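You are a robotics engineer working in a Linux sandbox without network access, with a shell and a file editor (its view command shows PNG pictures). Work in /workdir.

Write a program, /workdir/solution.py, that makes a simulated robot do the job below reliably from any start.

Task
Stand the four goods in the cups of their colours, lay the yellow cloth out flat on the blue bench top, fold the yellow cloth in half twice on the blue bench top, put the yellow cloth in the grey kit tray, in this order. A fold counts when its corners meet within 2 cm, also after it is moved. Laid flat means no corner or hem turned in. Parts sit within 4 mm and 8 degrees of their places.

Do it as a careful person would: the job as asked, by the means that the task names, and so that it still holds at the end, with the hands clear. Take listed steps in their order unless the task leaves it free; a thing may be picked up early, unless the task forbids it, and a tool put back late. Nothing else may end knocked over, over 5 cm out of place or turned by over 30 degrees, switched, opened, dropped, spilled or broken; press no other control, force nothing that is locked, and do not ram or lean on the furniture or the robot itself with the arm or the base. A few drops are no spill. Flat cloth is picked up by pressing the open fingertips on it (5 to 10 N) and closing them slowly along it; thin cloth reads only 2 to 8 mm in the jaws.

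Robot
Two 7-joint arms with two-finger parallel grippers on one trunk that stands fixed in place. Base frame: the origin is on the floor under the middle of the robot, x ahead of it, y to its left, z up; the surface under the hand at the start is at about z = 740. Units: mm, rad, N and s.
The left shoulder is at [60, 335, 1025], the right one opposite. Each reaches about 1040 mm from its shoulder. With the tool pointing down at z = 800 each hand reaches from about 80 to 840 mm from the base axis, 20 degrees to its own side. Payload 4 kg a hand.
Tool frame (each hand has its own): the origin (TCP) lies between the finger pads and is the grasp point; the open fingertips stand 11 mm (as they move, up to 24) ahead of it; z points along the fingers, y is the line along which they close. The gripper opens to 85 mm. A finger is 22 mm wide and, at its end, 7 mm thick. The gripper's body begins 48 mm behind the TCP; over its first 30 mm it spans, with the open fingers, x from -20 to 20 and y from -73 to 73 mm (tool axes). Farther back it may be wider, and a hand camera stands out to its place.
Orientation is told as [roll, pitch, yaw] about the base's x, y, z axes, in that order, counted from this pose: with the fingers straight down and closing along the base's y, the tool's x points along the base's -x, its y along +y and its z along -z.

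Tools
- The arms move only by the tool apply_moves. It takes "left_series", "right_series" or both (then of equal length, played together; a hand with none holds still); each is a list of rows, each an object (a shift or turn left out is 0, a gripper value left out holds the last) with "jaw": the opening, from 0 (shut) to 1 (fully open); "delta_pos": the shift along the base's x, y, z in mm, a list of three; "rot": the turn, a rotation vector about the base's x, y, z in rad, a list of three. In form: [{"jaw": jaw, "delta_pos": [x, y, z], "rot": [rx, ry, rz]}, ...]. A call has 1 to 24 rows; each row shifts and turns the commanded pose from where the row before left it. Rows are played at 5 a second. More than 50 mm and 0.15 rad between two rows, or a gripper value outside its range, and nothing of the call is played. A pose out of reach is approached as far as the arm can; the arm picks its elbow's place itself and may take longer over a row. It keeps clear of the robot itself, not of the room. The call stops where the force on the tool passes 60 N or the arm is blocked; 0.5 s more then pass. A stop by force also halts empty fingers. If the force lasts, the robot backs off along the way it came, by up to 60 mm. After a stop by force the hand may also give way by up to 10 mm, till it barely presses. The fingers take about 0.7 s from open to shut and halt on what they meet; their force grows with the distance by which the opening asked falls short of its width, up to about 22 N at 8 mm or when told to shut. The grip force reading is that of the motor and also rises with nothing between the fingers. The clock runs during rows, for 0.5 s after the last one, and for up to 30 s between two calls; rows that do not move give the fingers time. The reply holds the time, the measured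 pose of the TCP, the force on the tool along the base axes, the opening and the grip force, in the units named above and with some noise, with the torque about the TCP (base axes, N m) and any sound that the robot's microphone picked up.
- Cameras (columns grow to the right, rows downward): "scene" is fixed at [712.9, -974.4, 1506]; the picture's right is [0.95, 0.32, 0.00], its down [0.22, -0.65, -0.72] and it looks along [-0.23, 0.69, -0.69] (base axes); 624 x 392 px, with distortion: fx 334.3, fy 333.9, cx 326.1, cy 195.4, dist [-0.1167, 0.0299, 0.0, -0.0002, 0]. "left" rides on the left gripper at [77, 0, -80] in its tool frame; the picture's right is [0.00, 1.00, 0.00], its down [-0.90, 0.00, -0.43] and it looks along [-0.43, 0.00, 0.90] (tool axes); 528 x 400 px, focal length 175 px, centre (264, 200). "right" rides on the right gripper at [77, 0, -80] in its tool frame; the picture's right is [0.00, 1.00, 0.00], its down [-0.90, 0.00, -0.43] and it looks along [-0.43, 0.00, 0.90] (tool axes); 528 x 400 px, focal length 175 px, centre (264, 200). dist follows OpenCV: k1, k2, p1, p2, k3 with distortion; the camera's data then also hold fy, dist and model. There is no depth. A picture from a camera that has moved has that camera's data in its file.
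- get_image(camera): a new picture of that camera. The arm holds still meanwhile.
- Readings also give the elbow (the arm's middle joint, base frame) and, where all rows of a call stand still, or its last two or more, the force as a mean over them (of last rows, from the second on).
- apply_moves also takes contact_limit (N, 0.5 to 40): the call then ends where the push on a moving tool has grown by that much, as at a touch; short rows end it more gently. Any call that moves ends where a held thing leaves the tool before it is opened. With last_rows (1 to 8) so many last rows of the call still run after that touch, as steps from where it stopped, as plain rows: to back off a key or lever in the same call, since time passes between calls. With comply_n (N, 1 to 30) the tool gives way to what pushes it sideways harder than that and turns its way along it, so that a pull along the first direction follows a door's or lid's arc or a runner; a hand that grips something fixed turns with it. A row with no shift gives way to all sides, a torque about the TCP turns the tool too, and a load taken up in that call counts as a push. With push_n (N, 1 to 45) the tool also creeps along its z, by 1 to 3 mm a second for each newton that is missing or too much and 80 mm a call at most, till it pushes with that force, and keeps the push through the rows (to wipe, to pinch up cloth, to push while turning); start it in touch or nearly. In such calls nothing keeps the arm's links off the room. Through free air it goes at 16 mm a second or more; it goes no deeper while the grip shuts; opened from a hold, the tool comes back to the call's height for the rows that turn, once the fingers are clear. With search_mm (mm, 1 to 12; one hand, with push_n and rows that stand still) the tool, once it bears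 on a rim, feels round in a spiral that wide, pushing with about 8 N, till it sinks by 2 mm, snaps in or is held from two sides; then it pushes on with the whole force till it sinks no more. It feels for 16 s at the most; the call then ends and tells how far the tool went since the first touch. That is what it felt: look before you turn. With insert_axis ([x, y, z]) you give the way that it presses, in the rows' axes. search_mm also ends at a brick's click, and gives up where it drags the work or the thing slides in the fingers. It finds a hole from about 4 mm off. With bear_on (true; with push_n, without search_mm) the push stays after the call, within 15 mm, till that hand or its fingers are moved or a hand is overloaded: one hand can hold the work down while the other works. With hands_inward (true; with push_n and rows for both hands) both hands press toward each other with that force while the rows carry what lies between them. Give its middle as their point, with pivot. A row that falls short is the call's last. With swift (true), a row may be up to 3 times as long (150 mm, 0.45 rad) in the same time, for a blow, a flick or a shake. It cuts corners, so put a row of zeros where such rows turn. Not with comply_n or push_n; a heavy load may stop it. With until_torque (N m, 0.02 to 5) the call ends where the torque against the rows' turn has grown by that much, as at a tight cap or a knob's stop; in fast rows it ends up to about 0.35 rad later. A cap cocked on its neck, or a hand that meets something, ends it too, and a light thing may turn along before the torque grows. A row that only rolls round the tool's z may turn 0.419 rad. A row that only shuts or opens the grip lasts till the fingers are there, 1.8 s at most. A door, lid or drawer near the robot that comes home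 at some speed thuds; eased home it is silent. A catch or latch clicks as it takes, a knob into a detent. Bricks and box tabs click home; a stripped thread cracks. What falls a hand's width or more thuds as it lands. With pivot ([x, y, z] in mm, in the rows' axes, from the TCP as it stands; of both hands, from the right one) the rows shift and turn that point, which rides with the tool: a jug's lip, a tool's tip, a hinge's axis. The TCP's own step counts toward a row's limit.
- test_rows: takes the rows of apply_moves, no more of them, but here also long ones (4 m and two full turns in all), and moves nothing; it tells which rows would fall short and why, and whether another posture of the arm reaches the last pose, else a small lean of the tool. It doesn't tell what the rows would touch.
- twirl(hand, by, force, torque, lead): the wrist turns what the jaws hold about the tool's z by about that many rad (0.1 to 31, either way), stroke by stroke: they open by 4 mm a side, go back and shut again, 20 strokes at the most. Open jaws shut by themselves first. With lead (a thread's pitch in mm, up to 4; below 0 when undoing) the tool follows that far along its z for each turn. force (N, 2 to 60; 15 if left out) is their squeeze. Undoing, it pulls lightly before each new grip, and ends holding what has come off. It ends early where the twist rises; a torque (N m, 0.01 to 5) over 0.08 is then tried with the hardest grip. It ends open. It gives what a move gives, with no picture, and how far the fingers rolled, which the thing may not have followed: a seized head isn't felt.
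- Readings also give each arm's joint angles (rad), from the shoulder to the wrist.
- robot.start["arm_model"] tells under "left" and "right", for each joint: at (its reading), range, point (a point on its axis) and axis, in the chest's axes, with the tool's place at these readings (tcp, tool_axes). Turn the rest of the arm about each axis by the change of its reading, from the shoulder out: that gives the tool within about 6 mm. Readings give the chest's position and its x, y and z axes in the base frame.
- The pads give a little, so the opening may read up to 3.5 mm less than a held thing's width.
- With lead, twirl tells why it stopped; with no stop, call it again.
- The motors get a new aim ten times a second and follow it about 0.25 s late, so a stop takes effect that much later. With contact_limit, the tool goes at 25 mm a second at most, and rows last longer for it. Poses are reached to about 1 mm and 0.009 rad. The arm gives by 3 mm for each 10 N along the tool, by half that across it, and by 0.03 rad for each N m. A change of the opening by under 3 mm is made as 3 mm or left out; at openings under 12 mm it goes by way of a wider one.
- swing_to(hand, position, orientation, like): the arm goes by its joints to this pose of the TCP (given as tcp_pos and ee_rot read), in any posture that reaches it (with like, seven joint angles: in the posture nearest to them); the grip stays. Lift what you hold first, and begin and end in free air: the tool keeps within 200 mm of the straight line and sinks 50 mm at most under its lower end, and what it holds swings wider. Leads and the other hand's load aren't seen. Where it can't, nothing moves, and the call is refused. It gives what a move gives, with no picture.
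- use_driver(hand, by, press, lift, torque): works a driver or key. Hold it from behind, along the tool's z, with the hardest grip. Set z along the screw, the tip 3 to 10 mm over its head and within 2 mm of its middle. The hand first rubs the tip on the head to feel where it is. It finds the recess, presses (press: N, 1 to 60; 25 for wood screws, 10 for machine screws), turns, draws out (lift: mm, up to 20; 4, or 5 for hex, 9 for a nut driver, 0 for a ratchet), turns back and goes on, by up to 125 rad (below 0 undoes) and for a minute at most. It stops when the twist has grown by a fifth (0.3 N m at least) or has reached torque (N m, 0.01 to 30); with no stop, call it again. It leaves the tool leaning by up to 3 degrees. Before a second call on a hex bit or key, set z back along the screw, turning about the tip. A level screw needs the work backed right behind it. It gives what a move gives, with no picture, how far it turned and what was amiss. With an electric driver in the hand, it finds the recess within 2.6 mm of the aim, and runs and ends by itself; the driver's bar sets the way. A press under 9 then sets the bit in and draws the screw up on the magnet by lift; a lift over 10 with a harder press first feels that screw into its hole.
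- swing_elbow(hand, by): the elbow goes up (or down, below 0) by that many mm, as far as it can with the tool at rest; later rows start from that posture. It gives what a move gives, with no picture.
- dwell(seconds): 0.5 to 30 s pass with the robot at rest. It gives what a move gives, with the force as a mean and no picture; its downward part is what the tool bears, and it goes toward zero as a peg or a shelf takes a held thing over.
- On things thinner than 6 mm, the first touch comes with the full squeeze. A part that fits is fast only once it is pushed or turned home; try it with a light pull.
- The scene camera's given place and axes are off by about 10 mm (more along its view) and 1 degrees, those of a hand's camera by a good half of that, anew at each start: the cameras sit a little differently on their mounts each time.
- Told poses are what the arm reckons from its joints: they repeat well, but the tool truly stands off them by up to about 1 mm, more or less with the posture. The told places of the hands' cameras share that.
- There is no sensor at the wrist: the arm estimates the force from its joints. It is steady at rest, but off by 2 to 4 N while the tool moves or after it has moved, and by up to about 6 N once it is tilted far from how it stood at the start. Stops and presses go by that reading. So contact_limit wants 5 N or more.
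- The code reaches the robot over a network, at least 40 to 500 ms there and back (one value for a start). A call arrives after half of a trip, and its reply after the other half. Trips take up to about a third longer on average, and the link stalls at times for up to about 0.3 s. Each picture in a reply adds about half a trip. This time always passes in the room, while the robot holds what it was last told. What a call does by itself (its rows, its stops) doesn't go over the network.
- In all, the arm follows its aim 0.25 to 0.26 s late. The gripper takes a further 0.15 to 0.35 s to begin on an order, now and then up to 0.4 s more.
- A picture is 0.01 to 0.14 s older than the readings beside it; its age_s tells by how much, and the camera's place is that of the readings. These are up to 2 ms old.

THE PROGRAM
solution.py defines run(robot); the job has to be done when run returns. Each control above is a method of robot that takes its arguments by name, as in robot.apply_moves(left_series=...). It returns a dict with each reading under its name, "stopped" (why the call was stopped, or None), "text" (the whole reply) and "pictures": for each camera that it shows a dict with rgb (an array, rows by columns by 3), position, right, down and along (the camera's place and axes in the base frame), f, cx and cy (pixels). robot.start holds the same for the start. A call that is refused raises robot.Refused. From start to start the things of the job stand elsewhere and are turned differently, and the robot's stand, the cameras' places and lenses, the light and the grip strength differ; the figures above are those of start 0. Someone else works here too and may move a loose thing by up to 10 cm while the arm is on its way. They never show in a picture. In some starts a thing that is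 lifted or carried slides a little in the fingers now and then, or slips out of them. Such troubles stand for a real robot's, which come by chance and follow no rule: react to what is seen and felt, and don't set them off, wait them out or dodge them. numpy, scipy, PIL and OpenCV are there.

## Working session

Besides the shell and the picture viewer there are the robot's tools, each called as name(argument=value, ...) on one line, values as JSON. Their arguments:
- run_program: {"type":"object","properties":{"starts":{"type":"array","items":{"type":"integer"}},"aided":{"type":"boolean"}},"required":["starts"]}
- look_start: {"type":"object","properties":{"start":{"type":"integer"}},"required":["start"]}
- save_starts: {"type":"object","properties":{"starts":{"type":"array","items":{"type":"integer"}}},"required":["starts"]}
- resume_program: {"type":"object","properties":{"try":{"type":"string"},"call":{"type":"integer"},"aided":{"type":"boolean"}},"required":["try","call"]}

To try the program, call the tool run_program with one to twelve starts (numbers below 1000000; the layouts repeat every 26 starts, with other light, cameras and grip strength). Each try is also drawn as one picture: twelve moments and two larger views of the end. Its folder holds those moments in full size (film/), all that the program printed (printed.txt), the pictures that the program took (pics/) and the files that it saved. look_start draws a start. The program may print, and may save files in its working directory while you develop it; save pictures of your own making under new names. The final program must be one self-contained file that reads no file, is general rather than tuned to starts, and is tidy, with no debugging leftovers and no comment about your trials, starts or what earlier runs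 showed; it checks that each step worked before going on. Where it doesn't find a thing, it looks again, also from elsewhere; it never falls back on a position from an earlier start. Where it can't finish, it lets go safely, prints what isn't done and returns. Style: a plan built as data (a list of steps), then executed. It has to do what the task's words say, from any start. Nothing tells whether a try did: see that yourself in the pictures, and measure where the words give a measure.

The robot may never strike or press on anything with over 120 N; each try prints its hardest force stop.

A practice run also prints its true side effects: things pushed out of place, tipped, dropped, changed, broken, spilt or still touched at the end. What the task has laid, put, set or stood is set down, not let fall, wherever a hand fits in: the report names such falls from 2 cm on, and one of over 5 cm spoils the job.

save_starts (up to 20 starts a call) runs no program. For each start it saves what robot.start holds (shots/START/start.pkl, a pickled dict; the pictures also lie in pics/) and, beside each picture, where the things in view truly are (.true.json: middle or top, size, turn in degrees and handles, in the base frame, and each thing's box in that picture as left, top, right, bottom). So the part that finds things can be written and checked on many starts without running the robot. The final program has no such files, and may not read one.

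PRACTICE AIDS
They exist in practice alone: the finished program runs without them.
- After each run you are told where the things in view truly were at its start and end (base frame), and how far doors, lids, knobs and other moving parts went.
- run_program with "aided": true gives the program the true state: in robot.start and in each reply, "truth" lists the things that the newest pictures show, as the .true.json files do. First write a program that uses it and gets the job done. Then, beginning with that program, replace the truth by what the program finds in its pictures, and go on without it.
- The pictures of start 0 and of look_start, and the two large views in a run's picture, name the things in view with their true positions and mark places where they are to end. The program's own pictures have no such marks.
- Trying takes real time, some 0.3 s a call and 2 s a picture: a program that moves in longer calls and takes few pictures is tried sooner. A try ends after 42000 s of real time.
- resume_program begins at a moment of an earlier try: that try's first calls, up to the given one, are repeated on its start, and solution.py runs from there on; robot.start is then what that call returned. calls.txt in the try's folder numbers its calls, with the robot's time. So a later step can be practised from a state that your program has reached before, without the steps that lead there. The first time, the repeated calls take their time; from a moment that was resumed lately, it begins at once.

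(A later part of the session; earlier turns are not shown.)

run_program(starts=[193,194,195,196,197,198,199,200,201,202,203,204])

```text
start 193: the program ran to its end; ended at 1704 s after 726 calls; force stops 0; side effects: none; picture: runs/109_start193/film.png
truly, at the start (base frame, mm): teal spray bottle middle [747.0, -89.0, 794.0], turned -22.0 degrees; orange keyboard brush middle [711.0, 30.0, 779.0], turned -175.0 degrees; red air blower middle [868.0, -184.0, 796.0], turned -43.0 degrees; purple swab tube middle [563.0, 39.0, 786.0], turned -96.0 degrees; yellow cloth middle [686.0, 147.0, 763.0], its own corners [[636.0, 131.0, 741.0], [686.0, 51.0, 741.0], [615.0, 101.0, 763.0], [767.0, 224.0, 741.0]], 18% lying open; blue bench top top [705.0, -5.0, 740.0], turned -90.0 degrees; grey kit tray top [579.0, -295.0, 744.0], turned -90.0 degrees; grey kit tray middle [615.0, -295.0, 755.0], turned -90.0 degrees
truly, at the end (base frame, mm): teal spray bottle middle [720.0, -216.0, 798.0], turned 179.0 degrees; orange keyboard brush middle [722.0, -266.0, 783.0], turned -153.0 degrees; red air blower middle [722.0, -319.0, 800.0], turned -98.0 degrees; purple swab tube middle [721.0, -377.0, 790.0], turned -135.0 degrees; yellow cloth middle [589.0, -298.0, 749.0], its own corners [[658.0, -373.0, 754.0], [661.0, -369.0, 751.0], [670.0, -365.0, 750.0], [657.0, -365.0, 753.0]], 26% lying open; blue bench top top [705.0, -5.0, 740.0], turned -90.0 degrees; grey kit tray top [579.0, -295.0, 744.0], turned -90.0 degrees; grey kit tray middle [615.0, -295.0, 755.0], turned -90.0 degrees; red scrap tray middle [685.0, -770.0, 754.0], turned -90.0 degrees
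Done: find the bench and the tray (at 22 s).
Done: stand the four goods in their cups (at 231 s).
Done: lay the cloth out flat (at 646 s).
Done: fold the cloth in half (at 682 s).
Done: fold the cloth in half again (at 799 s).
The corners appear 14 mm apart.
Done: see that the corners meet (at 833 s).
Could not put the cloth in the tray: the folds are uneven.
Done: lay the cloth out flat (at 1392 s).
Done: fold the cloth in half (at 1429 s).
Done: fold the cloth in half again (at 1535 s).
The corners appear 15 mm apart.
Done: see that the corners meet (at 1569 s).
The corners appear 15 mm apart.
Done: put the cloth in the tray (at 1686 s).
Done: check the tray and stand clear (at 1703 s).

start 194: the program ran to its end; ended at 801 s after 382 calls; force stops 0; side effects: none; picture: runs/109_start194/film.png
truly, at the start (base frame, mm): teal spray bottle middle [655.0, 109.0, 794.0], turned -40.0 degrees; orange keyboard brush middle [593.0, -32.0, 779.0], turned 96.0 degrees; red air blower middle [764.0, -57.0, 796.0], turned 41.0 degrees; purple swab tube middle [395.0, -7.0, 786.0], turned 70.0 degrees; yellow cloth middle [595.0, 271.0, 760.0], its own corners [[552.0, 288.0, 741.0], [593.0, 195.0, 741.0], [553.0, 233.0, 779.0], [686.0, 379.0, 744.0]], 22% lying open; blue bench top top [605.0, 95.0, 740.0], turned -90.0 degrees; grey kit tray top [479.0, -195.0, 744.0], turned -90.0 degrees; grey kit tray middle [515.0, -195.0, 755.0], turned -90.0 degrees
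truly, at the end (base frame, mm): teal spray bottle middle [621.0, -117.0, 798.0], turned 144.0 degrees; orange keyboard brush middle [622.0, -166.0, 783.0], turned 83.0 degrees; red air blower middle [622.0, -220.0, 800.0], turned -129.0 degrees; purple swab tube middle [622.0, -277.0, 790.0], turned 19.0 degrees; yellow cloth middle [489.0, -198.0, 748.0], its own corners [[573.0, -264.0, 745.0], [571.0, -264.0, 750.0], [566.0, -261.0, 749.0], [565.0, -257.0, 756.0]], 26% lying open; blue bench top top [605.0, 95.0, 740.0], turned -90.0 degrees; grey kit tray top [479.0, -195.0, 744.0], turned -90.0 degrees; red scrap tray middle [585.0, -670.0, 754.0], turned -90.0 degrees; grey kit tray middle [515.0, -195.0, 755.0], turned -90.0 degrees
Done: find the bench and the tray (at 27 s).
Done: stand the four goods in their cups (at 240 s).
Done: lay the cloth out flat (at 487 s).
Done: fold the cloth in half (at 518 s).
Done: fold the cloth in half again (at 625 s).
The corners appear 4 mm apart.
Done: see that the corners meet (at 657 s).
The corners appear 15 mm apart.
Done: put the cloth in the tray (at 786 s).
Done: check the tray and stand clear (at 800 s).

start 195: the program ran to its end; ended at 1806 s after 901 calls; force stops 0; side effects: none; picture: runs/109_start195/film.png
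truly, at the start (base frame, mm): teal spray bottle middle [686.0, -132.0, 794.0], turned 143.0 degrees; orange keyboard brush middle [529.0, -163.0, 779.0], turned -151.0 degrees; red air blower middle [427.0, -151.0, 796.0], turned 132.0 degrees; purple swab tube middle [617.0, -141.0, 786.0], turned 125.0 degrees; yellow cloth middle [583.0, 131.0, 760.0], its own corners [[540.0, 103.0, 741.0], [613.0, 41.0, 741.0], [538.0, 77.0, 781.0], [644.0, 225.0, 744.0]], 21% lying open; blue bench top top [655.0, -55.0, 740.0], turned -90.0 degrees; grey kit tray top [529.0, -345.0, 744.0], turned -90.0 degrees; grey kit tray middle [565.0, -345.0, 755.0], turned -90.0 degrees
truly, at the end (base frame, mm): teal spray bottle middle [671.0, -266.0, 798.0], turned 131.0 degrees; orange keyboard brush middle [672.0, -316.0, 783.0], turned -158.0 degrees; red air blower middle [670.0, -368.0, 800.0], turned 44.0 degrees; purple swab tube middle [672.0, -425.0, 790.0], turned 63.0 degrees; yellow cloth middle [542.0, -344.0, 749.0], its own corners [[610.0, -416.0, 752.0], [619.0, -417.0, 749.0], [609.0, -431.0, 745.0], [612.0, -413.0, 749.0]], 26% lying open; blue bench top top [655.0, -55.0, 740.0], turned -90.0 degrees; grey kit tray top [529.0, -345.0, 744.0], turned -90.0 degrees; grey kit tray middle [565.0, -345.0, 755.0], turned -90.0 degrees
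Done: find the bench and the tray (at 18 s).
The air blower needs another try: stopped in row 1 (right hand): the held thing left the tool; the commanded pose is now the measured one.
Done: stand the four goods in their cups (at 206 s).
Done: lay the cloth out flat (at 652 s).
Done: fold the cloth in half (at 681 s).
Done: fold the cloth in half again (at 776 s).
The corners appear 20 mm apart.
Could not see that the corners meet: the corners do not meet.
Done: lay the cloth out flat (at 1538 s).
Done: fold the cloth in half (at 1566 s).
Done: fold the cloth in half again (at 1659 s).
The corners appear 3 mm apart.
Done: see that the corners meet (at 1686 s).
The corners appear 17 mm apart.
Done: put the cloth in the tray (at 1790 s).
Done: check the tray and stand clear (at 1806 s).

start 196: the program ran to its end; ended at 656 s after 365 calls; force stops 0; side effects: none; picture: runs/109_start196/film.png
truly, at the start (base frame, mm): teal spray bottle middle [811.0, -53.0, 794.0], turned 133.0 degrees; orange keyboard brush middle [524.0, -102.0, 779.0], turned 43.0 degrees; red air blower middle [426.0, 30.0, 796.0], turned -60.0 degrees; purple swab tube middle [660.0, -46.0, 786.0], turned 167.0 degrees; yellow cloth middle [527.0, 192.0, 759.0], its own corners [[497.0, 177.0, 741.0], [581.0, 122.0, 741.0], [487.0, 145.0, 772.0], [559.0, 321.0, 744.0]], 22% lying open; blue bench top top [655.0, -5.0, 740.0], turned -90.0 degrees; grey kit tray top [529.0, -295.0, 744.0], turned -90.0 degrees; grey kit tray middle [565.0, -295.0, 755.0], turned -90.0 degrees
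truly, at the end (base frame, mm): teal spray bottle middle [672.0, -217.0, 798.0], turned -14.0 degrees; orange keyboard brush middle [672.0, -267.0, 783.0], turned 23.0 degrees; red air blower middle [673.0, -320.0, 800.0], turned -91.0 degrees; purple swab tube middle [672.0, -376.0, 790.0], turned 138.0 degrees; yellow cloth middle [540.0, -303.0, 749.0], its own corners [[615.0, -375.0, 752.0], [607.0, -378.0, 755.0], [606.0, -384.0, 754.0], [608.0, -381.0, 751.0]], 26% lying open; blue bench top top [655.0, -5.0, 740.0], turned -90.0 degrees; grey kit tray top [529.0, -295.0, 744.0], turned -90.0 degrees; grey kit tray middle [565.0, -295.0, 755.0], turned -90.0 degrees; red scrap tray middle [635.0, -770.0, 754.0], turned -90.0 degrees
Done: find the bench and the tray (at 18 s).
Done: stand the four goods in their cups (at 180 s).
Done: lay the cloth out flat (at 367 s).
Done: fold the cloth in half (at 399 s).
Done: fold the cloth in half again (at 491 s).
The corners appear 16 mm apart.
Done: see that the corners meet (at 518 s).
The corners appear 10 mm apart.
Done: put the cloth in the tray (at 636 s).
Done: check the tray and stand clear (at 656 s).

start 197: the program ran to its end; ended at 1181 s after 558 calls; force stops 0; side effects: none; picture: runs/109_start197/film.png
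truly, at the start (base frame, mm): teal spray bottle middle [746.0, -191.0, 794.0], turned 146.0 degrees; orange keyboard brush middle [544.0, -49.0, 779.0], turned 50.0 degrees; red air blower middle [670.0, -112.0, 796.0], turned 5.0 degrees; purple swab tube middle [431.0, -112.0, 786.0], turned -174.0 degrees; yellow cloth middle [556.0, 253.0, 764.0], its own corners [[506.0, 234.0, 742.0], [565.0, 178.0, 741.0], [491.0, 220.0, 760.0], [631.0, 356.0, 741.0]], 20% lying open; blue bench top top [605.0, -5.0, 740.0], turned -90.0 degrees; grey kit tray top [479.0, -295.0, 744.0], turned -90.0 degrees; grey kit tray middle [515.0, -295.0, 755.0], turned -90.0 degrees
truly, at the end (base frame, mm): teal spray bottle middle [620.0, -215.0, 798.0], turned -14.0 degrees; orange keyboard brush middle [623.0, -266.0, 783.0], turned 27.0 degrees; red air blower middle [622.0, -319.0, 800.0], turned -3.0 degrees; purple swab tube middle [623.0, -375.0, 790.0], turned 150.0 degrees; yellow cloth middle [504.0, -285.0, 752.0], its own corners [[565.0, -368.0, 756.0], [569.0, -354.0, 748.0], [576.0, -359.0, 745.0], [571.0, -328.0, 745.0]], 26% lying open; blue bench top top [605.0, -5.0, 740.0], turned -90.0 degrees; grey kit tray top [479.0, -295.0, 744.0], turned -90.0 degrees; grey kit tray middle [515.0, -295.0, 755.0], turned -90.0 degrees; red scrap tray middle [585.0, -770.0, 754.0], turned -90.0 degrees
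Done: find the bench and the tray (at 20 s).
Done: stand the four goods in their cups (at 176 s).
Done: lay the cloth out flat (at 345 s).
Done: fold the cloth in half (at 374 s).
Done: fold the cloth in half again (at 479 s).
The corners appear 18 mm apart.
Could not see that the corners meet: the corners do not meet.
The cloth needs another try: stopped in row 11 (left hand): the held thing left the tool; the commanded pose is now the measured one.
Done: lay the cloth out flat (at 887 s).
Done: fold the cloth in half (at 917 s).
Done: fold the cloth in half again (at 1020 s).
The corners appear 1 mm apart.
Done: see that the corners meet (at 1051 s).
The corners appear 15 mm apart.
Done: put the cloth in the tray (at 1167 s).
Done: check the tray and stand clear (at 1180 s).

start 198: the program ran to its end; ended at 611 s after 328 calls; force stops 0; side effects: none; picture: runs/109_start198/film.png
truly, at the start (base frame, mm): teal spray bottle middle [603.0, -130.0, 794.0], turned 12.0 degrees; orange keyboard brush middle [453.0, -68.0, 779.0], turned 108.0 degrees; red air blower middle [515.0, -25.0, 796.0], turned 63.0 degrees; purple swab tube middle [290.0, -95.0, 786.0], turned -126.0 degrees; yellow cloth middle [408.0, 183.0, 764.0], its own corners [[361.0, 175.0, 741.0], [419.0, 99.0, 741.0], [348.0, 143.0, 758.0], [491.0, 298.0, 742.0]], 21% lying open; blue bench top top [505.0, -5.0, 740.0], turned -90.0 degrees; grey kit tray top [379.0, -295.0, 744.0], turned -90.0 degrees; grey kit tray middle [415.0, -295.0, 755.0], turned -90.0 degrees
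truly, at the end (base frame, mm): teal spray bottle middle [521.0, -216.0, 798.0], turned 6.0 degrees; orange keyboard brush middle [521.0, -266.0, 783.0], turned 47.0 degrees; red air blower middle [521.0, -320.0, 800.0], turned 42.0 degrees; purple swab tube middle [521.0, -377.0, 790.0], turned -178.0 degrees; yellow cloth middle [396.0, -297.0, 748.0], its own corners [[467.0, -370.0, 749.0], [465.0, -366.0, 754.0], [478.0, -367.0, 748.0], [476.0, -370.0, 748.0]], 27% lying open; blue bench top top [505.0, -5.0, 740.0], turned -90.0 degrees; grey kit tray top [379.0, -295.0, 744.0], turned -90.0 degrees; grey kit tray middle [415.0, -295.0, 755.0], turned -90.0 degrees; red scrap tray middle [485.0, -770.0, 754.0], turned -90.0 degrees
Done: find the bench and the tray (at 13 s).
Done: stand the four goods in their cups (at 147 s).
Done: lay the cloth out flat (at 298 s).
Done: fold the cloth in half (at 328 s).
Done: fold the cloth in half again (at 441 s).
The corners appear 0 mm apart.
Done: see that the corners meet (at 474 s).
The corners appear 15 mm apart.
Done: put the cloth in the tray (at 597 s).
Done: check the tray and stand clear (at 611 s).

start 199: the program ran to its end; ended at 1167 s after 574 calls; force stops 0; side effects: none; picture: runs/109_start199/film.png
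truly, at the start (base frame, mm): teal spray bottle middle [418.0, -161.0, 794.0], turned -56.0 degrees; orange keyboard brush middle [799.0, -159.0, 779.0], turned -144.0 degrees; red air blower middle [596.0, -70.0, 796.0], turned -103.0 degrees; purple swab tube middle [596.0, -175.0, 786.0], turned -103.0 degrees; yellow cloth middle [515.0, 73.0, 765.0], its own corners [[482.0, 45.0, 741.0], [582.0, 7.0, 741.0], [504.0, -13.0, 742.0], [533.0, 178.0, 742.0]], 18% lying open; blue bench top top [605.0, -55.0, 740.0], turned -90.0 degrees; grey kit tray top [479.0, -345.0, 744.0], turned -90.0 degrees; grey kit tray middle [515.0, -345.0, 755.0], turned -90.0 degrees
truly, at the end (base frame, mm): teal spray bottle middle [621.0, -267.0, 798.0], turned -75.0 degrees; orange keyboard brush middle [621.0, -317.0, 783.0], turned 147.0 degrees; red air blower middle [621.0, -371.0, 800.0], turned 67.0 degrees; purple swab tube middle [621.0, -427.0, 790.0], turned -129.0 degrees; yellow cloth middle [492.0, -343.0, 749.0], its own corners [[559.0, -420.0, 751.0], [571.0, -407.0, 747.0], [565.0, -425.0, 745.0], [568.0, -411.0, 750.0]], 26% lying open; blue bench top top [605.0, -55.0, 740.0], turned -90.0 degrees; grey kit tray top [479.0, -345.0, 744.0], turned -90.0 degrees; grey kit tray middle [515.0, -345.0, 755.0], turned -90.0 degrees; red scrap tray middle [585.0, -820.0, 754.0], turned -90.0 degrees
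Done: find the bench and the tray (at 16 s).
Done: stand the four goods in their cups (at 181 s).
Done: lay the cloth out flat (at 408 s).
Done: fold the cloth in half (at 439 s).
Done: fold the cloth in half again (at 538 s).
The corners appear 13 mm apart.
Done: see that the corners meet (at 566 s).
The corners appear 20 mm apart.
Could not put the cloth in the tray: the corners do not meet.
Done: lay the cloth out flat (at 877 s).
Done: fold the cloth in half (at 910 s).
Done: fold the cloth in half again (at 1013 s).
The corners appear 13 mm apart.
Done: see that the corners meet (at 1047 s).
The corners appear 17 mm apart.
Done: put the cloth in the tray (at 1154 s).
Done: check the tray and stand clear (at 1167 s).

start 200: the program ran to its end; ended at 659 s after 346 calls; force stops 0; side effects: none; picture: runs/109_start200/film.png
truly, at the start (base frame, mm): teal spray bottle middle [466.0, 0.0, 794.0], turned 38.0 degrees; orange keyboard brush middle [671.0, -139.0, 779.0], turned 75.0 degrees; red air blower middle [301.0, -126.0, 796.0], turned 85.0 degrees; purple swab tube middle [510.0, -88.0, 786.0], turned -134.0 degrees; yellow cloth middle [399.0, 237.0, 761.0], its own corners [[363.0, 213.0, 741.0], [437.0, 145.0, 741.0], [374.0, 153.0, 741.0], [444.0, 344.0, 743.0]], 22% lying open; blue bench top top [505.0, -5.0, 740.0], turned -90.0 degrees; grey kit tray top [379.0, -295.0, 744.0], turned -90.0 degrees; grey kit tray middle [415.0, -295.0, 755.0], turned -90.0 degrees
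truly, at the end (base frame, mm): teal spray bottle middle [522.0, -216.0, 798.0], turned 8.0 degrees; orange keyboard brush middle [521.0, -268.0, 783.0], turned 61.0 degrees; red air blower middle [521.0, -321.0, 800.0], turned 58.0 degrees; purple swab tube middle [522.0, -377.0, 790.0], turned 169.0 degrees; yellow cloth middle [394.0, -294.0, 748.0], its own corners [[467.0, -376.0, 745.0], [455.0, -373.0, 753.0], [455.0, -376.0, 750.0], [464.0, -376.0, 747.0]], 27% lying open; blue bench top top [505.0, -5.0, 740.0], turned -90.0 degrees; grey kit tray top [379.0, -295.0, 744.0], turned -90.0 degrees; grey kit tray middle [415.0, -295.0, 755.0], turned -90.0 degrees; red scrap tray middle [485.0, -770.0, 754.0], turned -90.0 degrees
Done: find the bench and the tray (at 17 s).
The spray bottle needs another try: stopped in row 12 (right hand): the held thing left the tool; the commanded pose is now the measured one.
Done: stand the four goods in their cups (at 180 s).
Done: lay the cloth out flat (at 344 s).
Done: fold the cloth in half (at 372 s).
Done: fold the cloth in half again (at 495 s).
The corners appear 6 mm apart.
Done: see that the corners meet (at 530 s).
The corners appear 16 mm apart.
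Done: put the cloth in the tray (at 646 s).
Done: check the tray and stand clear (at 659 s).

start 201: the program ran to its end; ended at 2028 s after 861 calls; force stops 0; side effects: none; picture: runs/109_start201/film.png
truly, at the start (base frame, mm): teal spray bottle middle [709.0, -114.0, 794.0], turned 84.0 degrees; orange keyboard brush middle [563.0, -12.0, 779.0], turned -163.0 degrees; red air blower middle [535.0, -173.0, 796.0], turned -98.0 degrees; purple swab tube middle [653.0, -39.0, 786.0], turned 87.0 degrees; yellow cloth middle [686.0, 120.0, 763.0], its own corners [[638.0, 102.0, 741.0], [715.0, 33.0, 741.0], [650.0, 37.0, 754.0], [720.0, 251.0, 741.0]], 22% lying open; blue bench top top [705.0, -55.0, 740.0], turned -90.0 degrees; grey kit tray top [579.0, -345.0, 744.0], turned -90.0 degrees; grey kit tray middle [615.0, -345.0, 755.0], turned -90.0 degrees
truly, at the end (base frame, mm): teal spray bottle middle [714.0, -272.0, 798.0], turned 76.0 degrees; orange keyboard brush middle [717.0, -322.0, 783.0], turned 170.0 degrees; red air blower middle [722.0, -374.0, 800.0], turned -116.0 degrees; purple swab tube middle [727.0, -432.0, 790.0], turned 58.0 degrees; yellow cloth middle [591.0, -359.0, 749.0], its own corners [[662.0, -427.0, 756.0], [673.0, -423.0, 751.0], [673.0, -429.0, 753.0], [666.0, -424.0, 758.0]], 26% lying open; blue bench top top [705.0, -55.0, 740.0], turned -90.0 degrees; grey kit tray top [578.0, -363.0, 744.0], turned -85.0 degrees; grey kit tray middle [614.0, -360.0, 755.0], turned -85.0 degrees
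Done: find the bench and the tray (at 22 s).
Done: stand the four goods in their cups (at 188 s).
The cloth needs another try: stopped in row 4 (right hand): the held thing left the tool; the commanded pose is now the measured one.
Done: lay the cloth out flat (at 959 s).
Done: fold the cloth in half (at 995 s).
Done: fold the cloth in half again (at 1101 s).
The corners appear 5 mm apart.
Done: see that the corners meet (at 1133 s).
The corners appear 23 mm apart.
Could not put the cloth in the tray: the corners do not meet.
Done: lay the cloth out flat (at 1714 s).
Done: fold the cloth in half (at 1749 s).
Done: fold the cloth in half again (at 1859 s).
The corners appear 14 mm apart.
Done: see that the corners meet (at 1892 s).
The corners appear 13 mm apart.
Done: put the cloth in the tray (at 2011 s).
Done: check the tray and stand clear (at 2028 s).

start 202: the program ran to its end; ended at 4081 s after 1721 calls; force stops 0; side effects: none; picture: runs/109_start202/film.png
truly, at the start (base frame, mm): teal spray bottle middle [552.0, -98.0, 794.0], turned 58.0 degrees; orange keyboard brush middle [649.0, -198.0, 779.0], turned 40.0 degrees; red air blower middle [716.0, -110.0, 796.0], turned -22.0 degrees; purple swab tube middle [446.0, -132.0, 786.0], turned 47.0 degrees; yellow cloth middle [496.0, 139.0, 764.0], its own corners [[451.0, 137.0, 741.0], [500.0, 55.0, 741.0], [439.0, 90.0, 762.0], [564.0, 252.0, 742.0]], 21% lying open; blue bench top top [605.0, -55.0, 740.0], turned -90.0 degrees; grey kit tray top [479.0, -345.0, 744.0], turned -90.0 degrees; grey kit tray middle [515.0, -345.0, 755.0], turned -90.0 degrees
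truly, at the end (base frame, mm): teal spray bottle middle [622.0, -267.0, 798.0], turned 38.0 degrees; orange keyboard brush middle [622.0, -316.0, 783.0], turned 28.0 degrees; red air blower middle [621.0, -371.0, 800.0], turned 177.0 degrees; purple swab tube middle [622.0, -427.0, 790.0], turned 11.0 degrees; yellow cloth middle [486.0, -348.0, 751.0], its own corners [[557.0, -411.0, 752.0], [559.0, -408.0, 758.0], [553.0, -430.0, 746.0], [527.0, -388.0, 749.0]], 27% lying open; blue bench top top [605.0, -55.0, 740.0], turned -90.0 degrees; grey kit tray top [479.0, -345.0, 744.0], turned -90.0 degrees; grey kit tray middle [515.0, -345.0, 755.0], turned -90.0 degrees; red scrap tray middle [585.0, -820.0, 754.0], turned -90.0 degrees
Done: find the bench and the tray (at 15 s).
Done: stand the four goods in their cups (at 165 s).
Done: lay the cloth out flat (at 558 s).
Done: fold the cloth in half (at 589 s).
Done: fold the cloth in half again (at 704 s).
The corners appear 13 mm apart.
Done: see that the corners meet (at 733 s).
The corners appear 19 mm apart.
Could not put the cloth in the tray: the corners do not meet.
Done: lay the cloth out flat (at 2248 s).
Done: fold the cloth in half (at 2279 s).
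Done: fold the cloth in half again (at 2388 s).
The corners appear 5 mm apart.
Done: see that the corners meet (at 2417 s).
The corners appear 32 mm apart.
Could not put the cloth in the tray: the corners do not meet.
Done: lay the cloth out flat (at 2770 s).
Done: fold the cloth in half (at 2804 s).
Could not fold the cloth in half again: stopped in row 11 (left hand): the held thing left the tool; the commanded pose is now the measured one.
Could not fold the cloth in half again: the folds are uneven.
Done: lay the cloth out flat (at 3716 s).
Done: fold the cloth in half (at 3750 s).
Could not fold the cloth in half again: the fingers missed the corner.
Done: fold the cloth in half again (at 3922 s).
The corners appear 5 mm apart.
Done: see that the corners meet (at 3955 s).
The corners appear 1 mm apart.
Done: put the cloth in the tray (at 4066 s).
Done: check the tray and stand clear (at 4081 s).

start 203: the program ran to its end; ended at 895 s after 440 calls; force stops 0; side effects: none; picture: runs/109_start203/film.png
truly, at the start (base frame, mm): teal spray bottle middle [700.0, -122.0, 794.0], turned 147.0 degrees; orange keyboard brush middle [503.0, 16.0, 779.0], turned -103.0 degrees; red air blower middle [689.0, 27.0, 796.0], turned -130.0 degrees; purple swab tube middle [636.0, -126.0, 786.0], turned -168.0 degrees; yellow cloth middle [602.0, 119.0, 762.0], its own corners [[570.0, 89.0, 741.0], [669.0, 56.0, 741.0], [557.0, 54.0, 767.0], [622.0, 254.0, 741.0]], 20% lying open; blue bench top top [705.0, -5.0, 740.0], turned -90.0 degrees; grey kit tray top [579.0, -295.0, 744.0], turned -90.0 degrees; grey kit tray middle [615.0, -295.0, 755.0], turned -90.0 degrees
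truly, at the end (base frame, mm): teal spray bottle middle [722.0, -217.0, 798.0], turned 139.0 degrees; orange keyboard brush middle [722.0, -267.0, 783.0], turned -135.0 degrees; red air blower middle [722.0, -320.0, 800.0], turned 167.0 degrees; purple swab tube middle [721.0, -376.0, 790.0], turned 135.0 degrees; yellow cloth middle [590.0, -300.0, 748.0], its own corners [[658.0, -369.0, 759.0], [671.0, -372.0, 745.0], [670.0, -374.0, 752.0], [663.0, -364.0, 750.0]], 27% lying open; blue bench top top [705.0, -5.0, 740.0], turned -90.0 degrees; grey kit tray top [579.0, -295.0, 744.0], turned -90.0 degrees; grey kit tray middle [615.0, -295.0, 755.0], turned -90.0 degrees; red scrap tray middle [685.0, -770.0, 754.0], turned -90.0 degrees
Done: find the bench and the tray (at 17 s).
Done: stand the four goods in their cups (at 145 s).
The cloth needs another try: stopped in row 17 (right hand): the held thing left the tool; the commanded pose is now the measured one.
Done: lay the cloth out flat (at 624 s).
Done: fold the cloth in half (at 656 s).
Done: fold the cloth in half again (at 749 s).
The corners appear 7 mm apart.
Done: see that the corners meet (at 778 s).
The corners appear 17 mm apart.
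Done: put the cloth in the tray (at 881 s).
Done: check the tray and stand clear (at 895 s).

start 204: the program ran to its end; ended at 1144 s after 492 calls; force stops 0; side effects: none; picture: runs/109_start204/film.png
truly, at the start (base frame, mm): teal spray bottle middle [812.0, -75.0, 794.0], turned -102.0 degrees; orange keyboard brush middle [613.0, 81.0, 779.0], turned 65.0 degrees; red air blower middle [604.0, -71.0, 796.0], turned 44.0 degrees; purple swab tube middle [517.0, 5.0, 786.0], turned -179.0 degrees; yellow cloth middle [572.0, 256.0, 760.0], its own corners [[529.0, 252.0, 741.0], [616.0, 208.0, 741.0], [641.0, 169.0, 781.0], [604.0, 389.0, 743.0]], 26% lying open; blue bench top top [655.0, 45.0, 740.0], turned -90.0 degrees; grey kit tray top [529.0, -245.0, 744.0], turned -90.0 degrees; grey kit tray middle [565.0, -245.0, 755.0], turned -90.0 degrees
truly, at the end (base frame, mm): teal spray bottle middle [672.0, -166.0, 798.0], turned -82.0 degrees; orange keyboard brush middle [671.0, -216.0, 783.0], turned 38.0 degrees; red air blower middle [672.0, -268.0, 800.0], turned -105.0 degrees; purple swab tube middle [671.0, -325.0, 790.0], turned 132.0 degrees; yellow cloth middle [543.0, -248.0, 748.0], its own corners [[624.0, -316.0, 747.0], [609.0, -321.0, 752.0], [610.0, -323.0, 751.0], [616.0, -326.0, 748.0]], 26% lying open; blue bench top top [655.0, 45.0, 740.0], turned -90.0 degrees; grey kit tray top [529.0, -245.0, 744.0], turned -90.0 degrees; grey kit tray middle [565.0, -245.0, 755.0], turned -90.0 degrees; red scrap tray middle [635.0, -720.0, 754.0], turned -90.0 degrees
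Done: find the bench and the tray (at 21 s).
Done: stand the four goods in their cups (at 216 s).
Done: lay the cloth out flat (at 829 s).
Done: fold the cloth in half (at 858 s).
Done: fold the cloth in half again (at 969 s).
The corners appear 9 mm apart.
Done: see that the corners meet (at 1003 s).
The corners appear 15 mm apart.
Done: put the cloth in the tray (at 1120 s).
Done: check the tray and stand clear (at 1144 s).
```

```bash
cd /workdir && cp solution.py solution_run109.py
ls runs/109_start197/pics | wc -l; ls runs/109_start197/pics/*.png | tail -24 | xargs -n1 basename | tr '\n' ' '; echo; ls runs/109_start202/pics/*.png | tail -24 | xargs -n1 basename | tr '\n' ' '; wc -l src/*.py
```

```text
222
453_left.png 462_left.png 470_left.png 472_left.png 474_left.png 476_left.png 478_left.png 489_left.png 498_left.png 505_left.png 516_left.png 537_left.png 546_left.png 549_left.png 551_left.png 553_left.png 563_left.png 570_right.png 580_left.png 603_right.png 606_right.png 608_right.png 610_right.png 615_right.png 
850_left.png 852_left.png 863_left.png 865_left.png 867_left.png 878_left.png 888_left.png 895_left.png 897_left.png 899_left.png 901_left.png 916_left.png 926_left.png 928_left.png 942_left.png 951_left.png 958_left.png 960_left.png 968_left.png 970_left.png 982_left.png 984_left.png 986_left.png 995_left.png     79 src/10_head.py
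   231 src/20_arms.py
   124 src/30_views.py
   186 src/40_scene.py
   171 src/45_goods_seen.py
   206 src/50_job.py
   109 src/60_goods.py
   170 src/62_goods_plan.py
   233 src/64_goods_move.py
   182 src/70_cloth_seen.py
   309 src/72_cloth_hands.py
   211 src/73_smooth.py
   196 src/74_spread.py
   435 src/76_fold.py
    60 src/90_plan.py
  2902 total
```

```bash
cd /workdir && cat src/76_fold.py
```

```text
# ---------------------------------------------------------------- folding the cloth and stowing it

MEETING = 17.5  # the corners may appear this far apart, which keeps a margin under the 20 mm allowed
PLEAT = 19.0    # height of the pleat by which the cloth is lifted for the first fold
# All layers of the folded cloth are taken by their faces, at a corner that sticks out over the bench's near edge.
OVERHANG = {CLOTH: 19.0, CLOTH / 2: 23.0}    # by the length of the cloth; much farther and the corner droops
FEED = 19.0     # it is slid on by this much once a finger lies under it
SKEW = -0.38    # the cloth is turned by this much, so that its other near corner stays on the bench
SLOPE = 0.9        # the right hand lies this far over, with its fingers pointing left
SLOPING_PLACE = np.array([470.0, -330.0])    # here it can lie over and stand up without its wrist passing straight
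# The way of the hands in the second fold: share of the distance, height, share of the half turn, slack between them.
ARCH = [(0.03, 22, 0.03, 3), (0.15, 65, 0.2, 8), (0.33, 102, 0.38, 12), (0.5, 115, 0.52, 12),
        (0.68, 102, 0.66, 12), (0.84, 68, 0.82, 8), (0.95, 32, 0.97, 1), (1.0, 14, 1.0, -3)]
# Their way up from the bench and down into the tray: likewise, but with the distance ahead of where they start or end.
# The halves of the hanging cloth gape; drawing it in over the tray's rim closes them.
ASCENT = [(9, 22, 0.03, 3), (47, 70, 0.2, 8), (95, 120, 0.42, 10), (130, 200, 0.58, 8)]
DESCENT = [(-110, 200, 0.58, 8), (-235, 196, 0.58, 8), (-235, 165, 0.58, 8), (-190, 148, 0.6, 8), (-140, 120, 0.62, 8),
           (-90, 90, 0.7, 8), (-45, 56, 0.82, 6), (-12, 32, 0.94, 1), (0, 14, 0.96, -3)]
# The tries at pinching the crease: how far from its end, how deep, and with how many newtons.
SCOOPS = [(19.0, 27.0, 12.0), (21.0, 32.0, 15.0), (23.0, 38.0, 18.0)]


class Sheet(namedtuple("Sheet", "near_open far_open far_crease near_crease")):
    """The corners of folded cloth that lies with its last crease on the left."""

    @classmethod
    def seen(cls, job):
        side, axis = job.crease, -across(job.crease)
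        tips = [job.cloth.tips[job.cloth.corner_toward(a * axis + b * side)] for a, b in ((1, -1), (1, 1), (-1, 1))]
        return cls(job.cloth.points[np.argmin(job.cloth.points @ (axis + side))], *tips)

    @classmethod
    def planned(cls, job, y, length):
        corner, axis = np.array([job.bench.near - OVERHANG[length], y]), along(SKEW)
        shares = ((0, 0), (1, 0), (1, 1), (0, 1))
        return cls(*(corner + a * length * axis + b * CLOTH / 2 * across(axis) for a, b in shares))

    @property
    def axis(self):
        return unit(self.far_open + self.far_crease - self.near_open - self.near_crease)

    def fed(self, distance):
        return Sheet(*(np.array(self) - distance * self.axis))

    @property
    def middle(self):
        return np.mean(self, 0)

    def bite(self, bench):
        """Where the tip of the finger under the overhanging corner belongs."""
        x, inset = bench.near - 15, 20 if norm(self.far_open - self.near_open) > 0.75 * CLOTH else 24
        return np.array([x, self.near_open[1] + (x - self.near_open[0]) * np.tan(heading(self.axis)) + inset])

    def crease_grip(self, inset, depth, outline=None):
        """The grip in which one finger stands on the cloth while the other sweeps the crease up against it,
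        and its pose. That finger holds the better the less the hand leans."""
        side, point, opening = across(self.axis), self.near_crease + inset * self.axis, depth + 13
        if outline:
            offsets = outline.points - point
            point = point + side * (offsets[np.abs(offsets @ self.axis) < 11] @ side).max(initial=-20.0)
        grip = Grip(point + (opening / 2 - depth) * side, heading(self.axis) + np.pi, opening, -opening / 2 * side)
        return grip, reaching("left", at(grip.xy, BENCH_Z + 6), grip.yaw, opening, level=True, closest=256.0)


def aslant(tip, jaw, yaw=np.pi, way=np.pi / 2, slope=SLOPE):
    """The pose with the fingers sloping down toward a heading, and the tip of the lower finger's pad at tip."""
    rot = tool(yaw, 0.0, slope * along(way))
    return Pose(tip + jaw / 2 * rot[:, 1] * np.sign(rot[2, 1]) - fingertip(jaw) * rot[:, 2], rot, jaw)


def check_folds(outline, length, leeway=0.0):
    """Layers that do not lie on each other make the outline too large or ragged, and crumpled ones too small."""
    sides = np.linalg.norm(np.roll(outline.tips, -1, 0) - outline.tips, axis=1)
    excess = np.sort(sides) - np.repeat([CLOTH / 2, length], 2)
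    debug("size?", outline.spread, excess, outline.corner_gaps, outline.raggedness)
    if max(excess.max() - 16, -25 - excess.min(), outline.corner_gaps.max() - 17) > leeway + 8 * (length < CLOTH):
        raise Spoilt("the folds are uneven")


def close_poses(job, corner, outward, floor):
    """A hand, and three poses side by side from which its camera looks down on a corner from as low as it can."""
    def lowest(rot, aside):
        eye = at(corner + 36 * outward + aside * across(outward), floor)
        pose = above(Pose(eye - rot @ CAMERA_PLACE, rot, 70.0), floor + 26)
        while hand_gap(pose, points) < 12:
            pose = pose._replace(pos=pose.pos + 4 * UP)
        return pose

    def cost(option):
        hand, poses, skew = option
        way = poses + [above(poses[0]), above(poses[-1])]
        room = min(min(ease(hand, pose.pos, pose.rot), 200 * (posture(hand, pose.pos, pose.rot).bend - 0.65),
                       job.wall_gap(pose) - 15) for pose in way)
        room = min(room, arm_gap(with_parked({hand: poses[1]})) - 30)
        height = np.mean([pose.pos[2] + (pose.rot @ CAMERA_PLACE)[2] for pose in poses])
        return height + skew + 5 * (hand == "left") - 10 * min(room, 0)

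    points, options = job.obstacles(), []
    for twist, pitch in itertools.product((0.0, 0.5, -0.5), (-0.6, -0.4)):
        poses = [lowest(tool(heading(-outward) + twist, pitch), aside) for aside in (-36, -18, 0, 18, 36)]
        options += [(hand, poses[k:k + 3], 10 * abs(twist) + 5 * abs(k - 1)) for hand in HANDS for k in range(3)]
    return min(options, key=cost)[:2]


def check_corners(job, outline, way, floor):
    """Check the size of the twice folded cloth. Then look closely at its open corner, which lies in this direction,
    and measure how far apart the tips of its layers are."""
    corner = job.loose_corner = outline.tips[outline.corner_toward(way)]
    check_folds(outline, CLOTH / 2)
    outward, gaps = unit(corner - outline.middle), []
    hand, poses = close_poses(job, corner, outward, floor)
    job.shift({**with_parked({hand: poses[1]}), hand: above(poses[0])})
    for pose in poses:
        job.go({hand: pose, "step": 25}, {})
        gaps.append(tips_apart(job.look(hand), corner, outward, floor + 5))
        debug_near(job, hand, corner, floor, gaps[-1])
    job.go(job.rise(hand))
    note(f"The corners appear {np.median(gaps):.0f} mm apart.")
    if np.median(gaps) > MEETING:
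        raise Spoilt("the corners do not meet")


def plan_first_fold(job):
    """The lift by both ends of the cloth's middle line, or None if the arms cannot make it."""
    sides = np.roll(job.cloth.frame, -1, 0) - job.cloth.frame
    grips = side_grips(job.cloth, int(abs(sides[0, 1]) > abs(sides[1, 1])), 0.5, 12.0, 2 * PLEAT)
    hold, lay, comfort = best_hold(job, grips, lambda _: plan_drags(job, CLOTH, CLOTH / 2 - PLEAT + 15, [15]))
    return Lift("fold", hold, lay) if comfort >= 0 else None


def fold_once(job):
    """Lift the cloth so that it hangs in two equal halves, lay it down like that, and check its new size."""
    lift = is_square(job.cloth) and plan_first_fold(job)
    if not lift:
        raise Spoilt("the cloth does not lie ready")
    _, hold, lay = lift
    debug_hold(hold, lay)
    if not pinch(job, hold, 9.0 + 4 * job.missed_folds):
        job.missed_folds += 1
        raise Spoilt("the fingers missed the cloth")
    hold = Hold({hand: grip._replace(xy=job.arms.tip(hand)[:2]) for hand, grip in hold.grips.items()})
    hang_and_lay(job, hold, lay)
    open_hands(job, dict.fromkeys(HANDS, 28 * lay.direction), 50.0)
    job.go({hand: Pose(job.arms.pos(hand) + at(SIDE[hand] * 50 * along(lay.heading), 50.0)) for hand in HANDS})
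    job.cloth_place, job.crease = lay.end - 55 * lay.direction, lay.direction
    look_at_cloth(job, "folded")
    check_folds(job.cloth, CLOTH)


def slide_path(job, grips, goal, angle):
    """The poses of hands that press on the cloth while its middle goes to the goal and it turns by the angle."""
    def pose(hand, grip, share):
        xy = middle + share * (goal - middle) + turned(grip.xy - middle, share * angle)
        return reaching(hand, at(xy, BENCH_Z + 7), grip.yaw + share * angle, grip.opening, level=True)

    middle = job.cloth.middle
    return [{hand: pose(hand, grip, share) for hand, grip in grips.items()}
            for share in np.linspace(0, 1, 2 + int(abs(angle) / 0.27))]


def plan_slide(job, goals, angle):
    """The goal, preferably the first, and the path that suit the arms best. Long cloth buckles if one hand turns it
    or pushes much of it ahead, so it is turned by two hands and slid by its leading part."""
    def comfort(option):
        goal, path = option
        corners = goal + turned(job.cloth.frame - middle, angle)
        limits = [60.0 + 10 * ("left" in path[0]), 3 * clearance(job, [*path[0].values(), *path[-1].values()]),
                  3 * cloth_room(job, corners + [60, 0]).min() + 80]
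        limits += [roll_room(hand, [poses[hand] for poses in path]) for hand in path[0]]
        limits += [2 * arm_gap(poses) for poses in path if len(poses) == 2]
        steepest = max(slant(pose) for poses in path for pose in poses.values())
        return min(limits) - 200 * steepest - 0.05 * norm(goal - goals[0])

    middle, axis, long = job.cloth.middle, across(job.crease), job.cloth.spread > 0.37
    if long and angle:
        spots = [dict(zip(HANDS, (middle + reach * axis, middle - reach * axis))) for reach in (102, -102)]
    else:
        spots = [{hand: middle + long * 40 * (unit(goals[0] - middle) @ axis) ** 3 * axis} for hand in HANDS]
    holds = [{hand: Grip(xy, heading(job.crease) + flip, 76.0) for (hand, xy), flip in zip(spot.items(), flips)}
             for spot in spots for flips in itertools.product((0, np.pi), repeat=len(spot))]
    return max(((goal, slide_path(job, grips, goal, angle)) for goal in goals for grips in holds), key=comfort)


def press_along(job, path):
    """Press the open fingertips on the cloth just below them, and slide it along the path."""
    push = push_reading(job, path[0], 6.0)
    job.go({**dict.fromkeys(path[0], Pose()), "rows": 8}, push_n=push)
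    sunk = {hand: (job.arms.tip(hand)[2] - BENCH_Z - 7) * UP for hand in path[0]}
    job.go(*({**{hand: Pose(pose.pos + sunk[hand], pose.rot) for hand, pose in poses.items()}, "step": 15, "rows": 3}
             for poses in path[1:]), {}, push_n=push)
    job.draw_back({hand: Pose(job.arms.pos(hand) + 60 * UP) for hand in path[0]})


def slide_cloth(job, goals, angle):
    """Slide the folded cloth, as it is, to one of the goals, turning it by the angle."""
    job.cloth_place, path = plan_slide(job, goals, angle)
    approach(job, path[0], path[-1])
    press_along(job, path)
    look_at_cloth(job, "turned")
    job.crease = job.cloth.side_point(job.cloth.side_toward(-turned(job.crease, 0.9 * angle)))[1]


def best_place(job, length):
    """Where along the bench's edge the arms can best take the cloth by its near corners."""
    sheets = [Sheet.planned(job, y, length) for y in np.arange(0.0, 270, 10)]
    return max(sheets, key=lambda sheet: edge_comfort(job, sheet))


def turn_cloth(job, goal):
    """Slide the cloth round, behind the goal, until it lies the same way."""
    for _ in range(4):
        angle = wrap(SKEW - heading(Sheet.seen(job).axis))
        if abs(angle) < 0.12:
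            return
        places = [goal.middle + [x, y] for x in (25, 75, 125) for y in (0, -40)]
        slide_cloth(job, places, np.clip(angle - 0.02, -1.9, 1.9))
    raise Trouble("the cloth could not be turned round")


def present_corner(job, length):
    """Slide the cloth until its open corner overhangs the bench's edge.
    Returns its corners and how far it remains to be fed."""
    goal = best_place(job, length)
    for _ in range(5):
        check_folds(job.cloth, length, 10.0)
        turn_cloth(job, goal)
        sheet = Sheet.seen(job)
        shift = goal.near_open - sheet.near_open
        debug("present", shift, edge_comfort(job, goal))
        if -6 < shift[0] < 11 and abs(shift[1]) < 15:
            return sheet, FEED - shift[0]
        slide_cloth(job, [job.cloth.middle + shift + 3 * unit(shift)], 0.0)
    raise Trouble("the cloth could not be slid to the bench's edge")


def glance(job, sheet):
    """Trace the cloth again while the right hand stays at its corner."""
    job.go({"left": overhead(sheet.middle, 440)}, {})
    job.cloth = trace_cloth(job.look("left"))[0] or job.cloth


def feed_corner(job, sheet, distance):
    """Slide the cloth farther out over the edge with the left hand, measuring the way by its far corners.
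    Returns where its corners are then."""
    for _ in range(3):
        spot, yaw = sheet.near_open + 100 * sheet.axis + 100 * across(sheet.axis), heading(sheet.axis) + np.pi
        path = [{"left": reaching("left", at(spot - way * sheet.axis, BENCH_Z + 7), yaw, 76.0, level=True)}
                for way in (0, distance + 3)]
        job.go(hovering(path[0]))
        lower_hands(job, path[0])
        press_along(job, path)
        glance(job, sheet)
        seen = Sheet.seen(job)
        way = (sheet.far_open - seen.far_open) @ sheet.axis
        debug("fed", distance, way, seen.near_open - sheet.fed(way).near_open)
        sheet, distance = seen._replace(near_open=sheet.fed(way).near_open), distance - way
        if distance < 6:
            break
    return sheet


def take_corner(job, sheet, feed, thickness):
    """Pass the right hand's lower finger under the overhanging corner from the side, feed the cloth out over it and
    shut the fingers, whose opening tells whether they hold all layers. Returns where the cloth's corners were last."""
    def pose(x, y, z, jaw=66.0):
        return aslant(at(bite + [x, y], BENCH_Z + z), jaw)

    bite = sheet.bite(job.bench)
    park(job)
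    high = above(pose(-7, -58, 30))
    job.go(*job.travel("right", high._replace(pos=at(SLOPING_PLACE, high.pos[2]))),
           {"right": Pose(np.maximum(high.pos, [420, -np.inf, 0]))}, {"right": high})
    way = [(-7, -58, 30, 48), (-7, -58, -26, 15), (-7, -3, -26, 12), (-5, -1, -17, 10), (0, 0, -15, 10)]
    job.go(*({"right": pose(x, y, z), "step": step} for x, y, z, step in way))
    debug_look(job, "", "under")
    sheet = feed_corner(job, sheet, feed)
    debug_look(job, "right", "fed")
    job.go(*({"right": pose(0, 0, 3, jaw), "step": 10} for jaw in np.linspace(66.0, 0.0, 6)), {"rows": 4})
    debug_look(job, "right", "taken")
    if not thickness < job.arms.opening("right") < 18:
        slip_out(job, ["right"])
        raise Trouble("the fingers missed the corner")
    return sheet


def take_crease(job, sheet):
    """Pinch the near end of the cloth's crease with the left hand. Returns where both hands' fingertips are then."""
    for inset, depth, push in SCOOPS:
        grip, pose = sheet.crease_grip(inset, depth, job.cloth)
        job.go(hovering({"left": pose}))
        lower_hands(job, {"left": pose})
        if gather(job, {"left": grip}, push):
            debug_look(job, "left", "pinched")
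            return np.array([job.arms.tip(hand)[:2] for hand in HANDS])
        glance(job, sheet)
    slip_out(job, ["right"])
    raise Trouble("the fingers missed the crease")


def slip_out(job, hands=HANDS):
    """Open sloping hands a little, without moving their lower fingers, and draw these out from under the cloth."""
    here = {hand: job.pose(hand) for hand in hands}
    loose = {hand: Pose(pos + 7 * rot[:, 1] * np.sign(rot[2, 1]), rot, jaw + 14)
             for hand, (pos, rot, jaw) in here.items()}
    out = {hand: pos - 42 * unit(rot[:, 2] + 0.15 * UP) for hand, (pos, rot, _) in loose.items()}
    debug_look(job, "right left", "down")
    job.go(loose, {"rows": 3})
    job.draw_back({**{hand: Pose(out[hand]) for hand in hands}, "step": 10})
    debug_look(job, "right", "out")
    job.draw_back({hand: Pose(out[hand] + 60 * UP) for hand in hands})
    debug_look(job, "right", "up")
    job.go({hand: job.rise(hand)[hand] for hand in hands})


def carrying(tips, height, rolled, slack, skew, bearing, slopes):
    """The leg to where the hands hold the near corners at these tips, rolled over by a share of half a turn and leaning
    outward by their slopes. The cloth pointed along the skew when they took it, and now points along the bearing."""
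    side, veer = across(along(bearing)), bearing - skew + rolled * max(2 * skew, -0.6)
    left, right = at(tips + np.outer([-slack / 2, slack / 2], side), height)
    return {"left": reaching("left", left + 4 * UP, bearing + (1 + 0.9 * rolled) * np.pi, 0.0, -slopes[0] * side),
            "right": reaching("right", right, (1 - rolled) * np.pi + veer, 0.0, slopes[1] * across(along(veer))),
            "step": 20}


def carry_corners(job, legs):
    job.go(*legs, {})
    if len(holding(job)) < 2:
        raise Spoilt("the cloth slipped out of the fingers")


def arch_legs(sheet, starts):
    """The legs on which the hands take the near corners from these places over to the far ones, turning them
    upside down. The cloth lands somewhat toward its open side, which they allow for."""
    skew = heading(sheet.axis)
    edges = ((sheet.near_crease, sheet.far_crease), (sheet.near_open, sheet.far_open))
    trips = np.array([((near + far - 2 * start) @ unit(far - near) + 4) * unit(far - near) + 11 * across(sheet.axis)
                      for start, (near, far) in zip(starts, edges)])
    return [carrying(starts + share * trips, BENCH_Z + height, rolled, slack, skew, skew,
                     (np.interp(share, (0, 0.33, 0.68, 0.95), (0, 0.45, 0.45, 0.7)), SLOPE))
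            for share, height, rolled, slack in ARCH]


def edge_comfort(job, sheet):
    """How well the hands can take the near corners of cloth that lies like this, and turn them over. The left one
    pinches best when it stands upright; of good places, those nearer to the tray are better."""
    grip, pinching = sheet.fed(FEED).crease_grip(*SCOOPS[0][:2])
    under = [aslant(at(sheet.bite(job.bench) + [-12, y], BENCH_Z), 50.0) for y in (-55, 0)]
    legs = arch_legs(sheet.fed(FEED), np.array([grip.xy + grip.draw, sheet.bite(job.bench)]))
    taking = min(15.0, 3 * cloth_room(job, np.array(sheet) + [70, 0]).min(), 3 * clearance(job, under),
                 *(ease("right", pose.pos, pose.rot) for pose in under))
    turning = min(3 * clearance(job, [leg[hand] for leg in legs for hand in HANDS]),
                  *(ease(hand, leg[hand].pos, leg[hand].rot) + 30 for leg in legs for hand in HANDS))
    return min(taking - 0.02 * sheet.near_open[1], turning) - 60 * slant(pinching)


def fold_again(job):
    """Take both near corners, carry them over and lay them on the far ones."""
    sheet = take_corner(job, *present_corner(job, CLOTH), 1.9)
    carry_corners(job, arch_legs(sheet, take_crease(job, sheet)))
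    slip_out(job)
    job.go({"right": Pose(at(SLOPING_PLACE, job.arms.pos("right")[2]))})
    job.cloth_place, job.crease = sheet.middle + CLOTH / 4 * sheet.axis, -sheet.axis
    look_at_cloth(job, "folded")


def check_on_bench(job):
    """Turn the folded cloth's open corner toward the robot, and see that its layers lie on each other."""
    check_folds(job.cloth, CLOTH / 2, 20.0)
    turn_cloth(job, best_place(job, CLOTH / 2))
    check_corners(job, job.cloth, across(job.crease) - job.crease, BENCH_Z)


def stow_bearing(job):
    """The heading along the tray's sides that is nearest to straight ahead."""
    return wrap(4 * job.tray.yaw) / 4


def plan_stow(job, sheet, starts):
    """The legs on which the hands lift the folded cloth by its near corners, and those on which they lay it in the
    tray. There they lean outward as far as the tray and the goods leave room, so that these corners come down flat."""
    def descent(aside, slopes):
        offsets = turned(starts - sheet.middle, -skew) * [-1, 1] + [0, aside]
        ends = job.tray.point(CLOTH_BAY, 0) + turned(offsets, bearing)
        lowest = np.interp(slopes, (0.55, 0.9), (14, 32))
        return [carrying(ends + ahead * along(bearing), TRAY_FLOOR_Z + np.maximum(height, lowest), rolled, slack,
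                         skew, bearing, (slopes[0], np.interp(height, (28, 190), (slopes[1], SLOPE))))
                for ahead, height, rolled, slack in DESCENT]

    def merit(option):
        aside, slopes = option
        legs = descent(aside, slopes)
        room = clearance(job, [leg[hand]._replace(jaw=10.0) for leg in legs for hand in HANDS])
        eases = [ease(hand, leg[hand].pos, leg[hand].rot) for leg in legs for hand in HANDS]
        eases += [200 * (posture(hand, leg[hand].pos, leg[hand].rot).bend - 0.55) for leg in legs for hand in HANDS]
        eases += [roll_room(hand, [leg[hand] for leg in ascent + legs]) for hand in HANDS]
        gap = arm_gap({hand: legs[-1][hand] for hand in HANDS})
        return min(0.0, 3 * room + 10, 2 * gap - 50, *eases) + 10 * slopes[0] + 20 * slopes[1] - 0.3 * abs(aside - 8)

    skew, bearing = heading(sheet.axis), stow_bearing(job)
    ascent = [carrying(starts + ahead * sheet.axis, BENCH_Z + height, rolled, slack, skew, skew, (0.6 * rolled, SLOPE))
              for ahead, height, rolled, slack in ASCENT]
    leans = itertools.product((0.7, 0.55, 0.3, 0.1), (0.9, 0.72, 0.55, 0.3, 0.1))
    aside, slopes = max(itertools.product((8, 0, 16), leans), key=merit)
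    debug("stow", (aside, slopes), merit((aside, slopes)))
    return ascent, descent(aside, slopes)


def carry_to_tray(job):
    """Take the folded cloth by its near corners, lift it and lay it in the tray's bay."""
    sheet, feed = present_corner(job, CLOTH / 2)
    park(job)
    find_tray(job)
    sheet = take_corner(job, sheet, feed, 3.1)
    ascent, descent = plan_stow(job, sheet, take_crease(job, sheet))
    carry_corners(job, ascent)
    debug_look(job, "right left", "hanging")
    job.cloth_place = job.tray.point(CLOTH_BAY, 0)
    carry_corners(job, descent[:2] + [{"rows": 3}])
    debug_look(job, "right", "over")
    carry_corners(job, descent[2:])
    slip_out(job)
    job.go({"left": PARKED["left"]})


def stow_cloth(job):
    """Put the folded cloth in the tray, and check that all of it lies there, still folded."""
    if job.tray.distance(job.cloth.middle) > 0:
        carry_to_tray(job)
    bay = job.tray.point(CLOTH_BAY, 0)
    view = job.look_from("right", viewpoint("right", bay, 930.0, facing("right", bay, 2.9)))
    outline, _ = trace_cloth(view, TRAY_FLOOR_Z + 5)
    debug_tell(job, "stowed", outline)
    if not outline or job.tray.distance(outline.points).max() > 0:
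        raise Spoilt("the cloth is not all in the tray")
    check_corners(job, outline, turned([1, -1], stow_bearing(job)), TRAY_FLOOR_Z)
```

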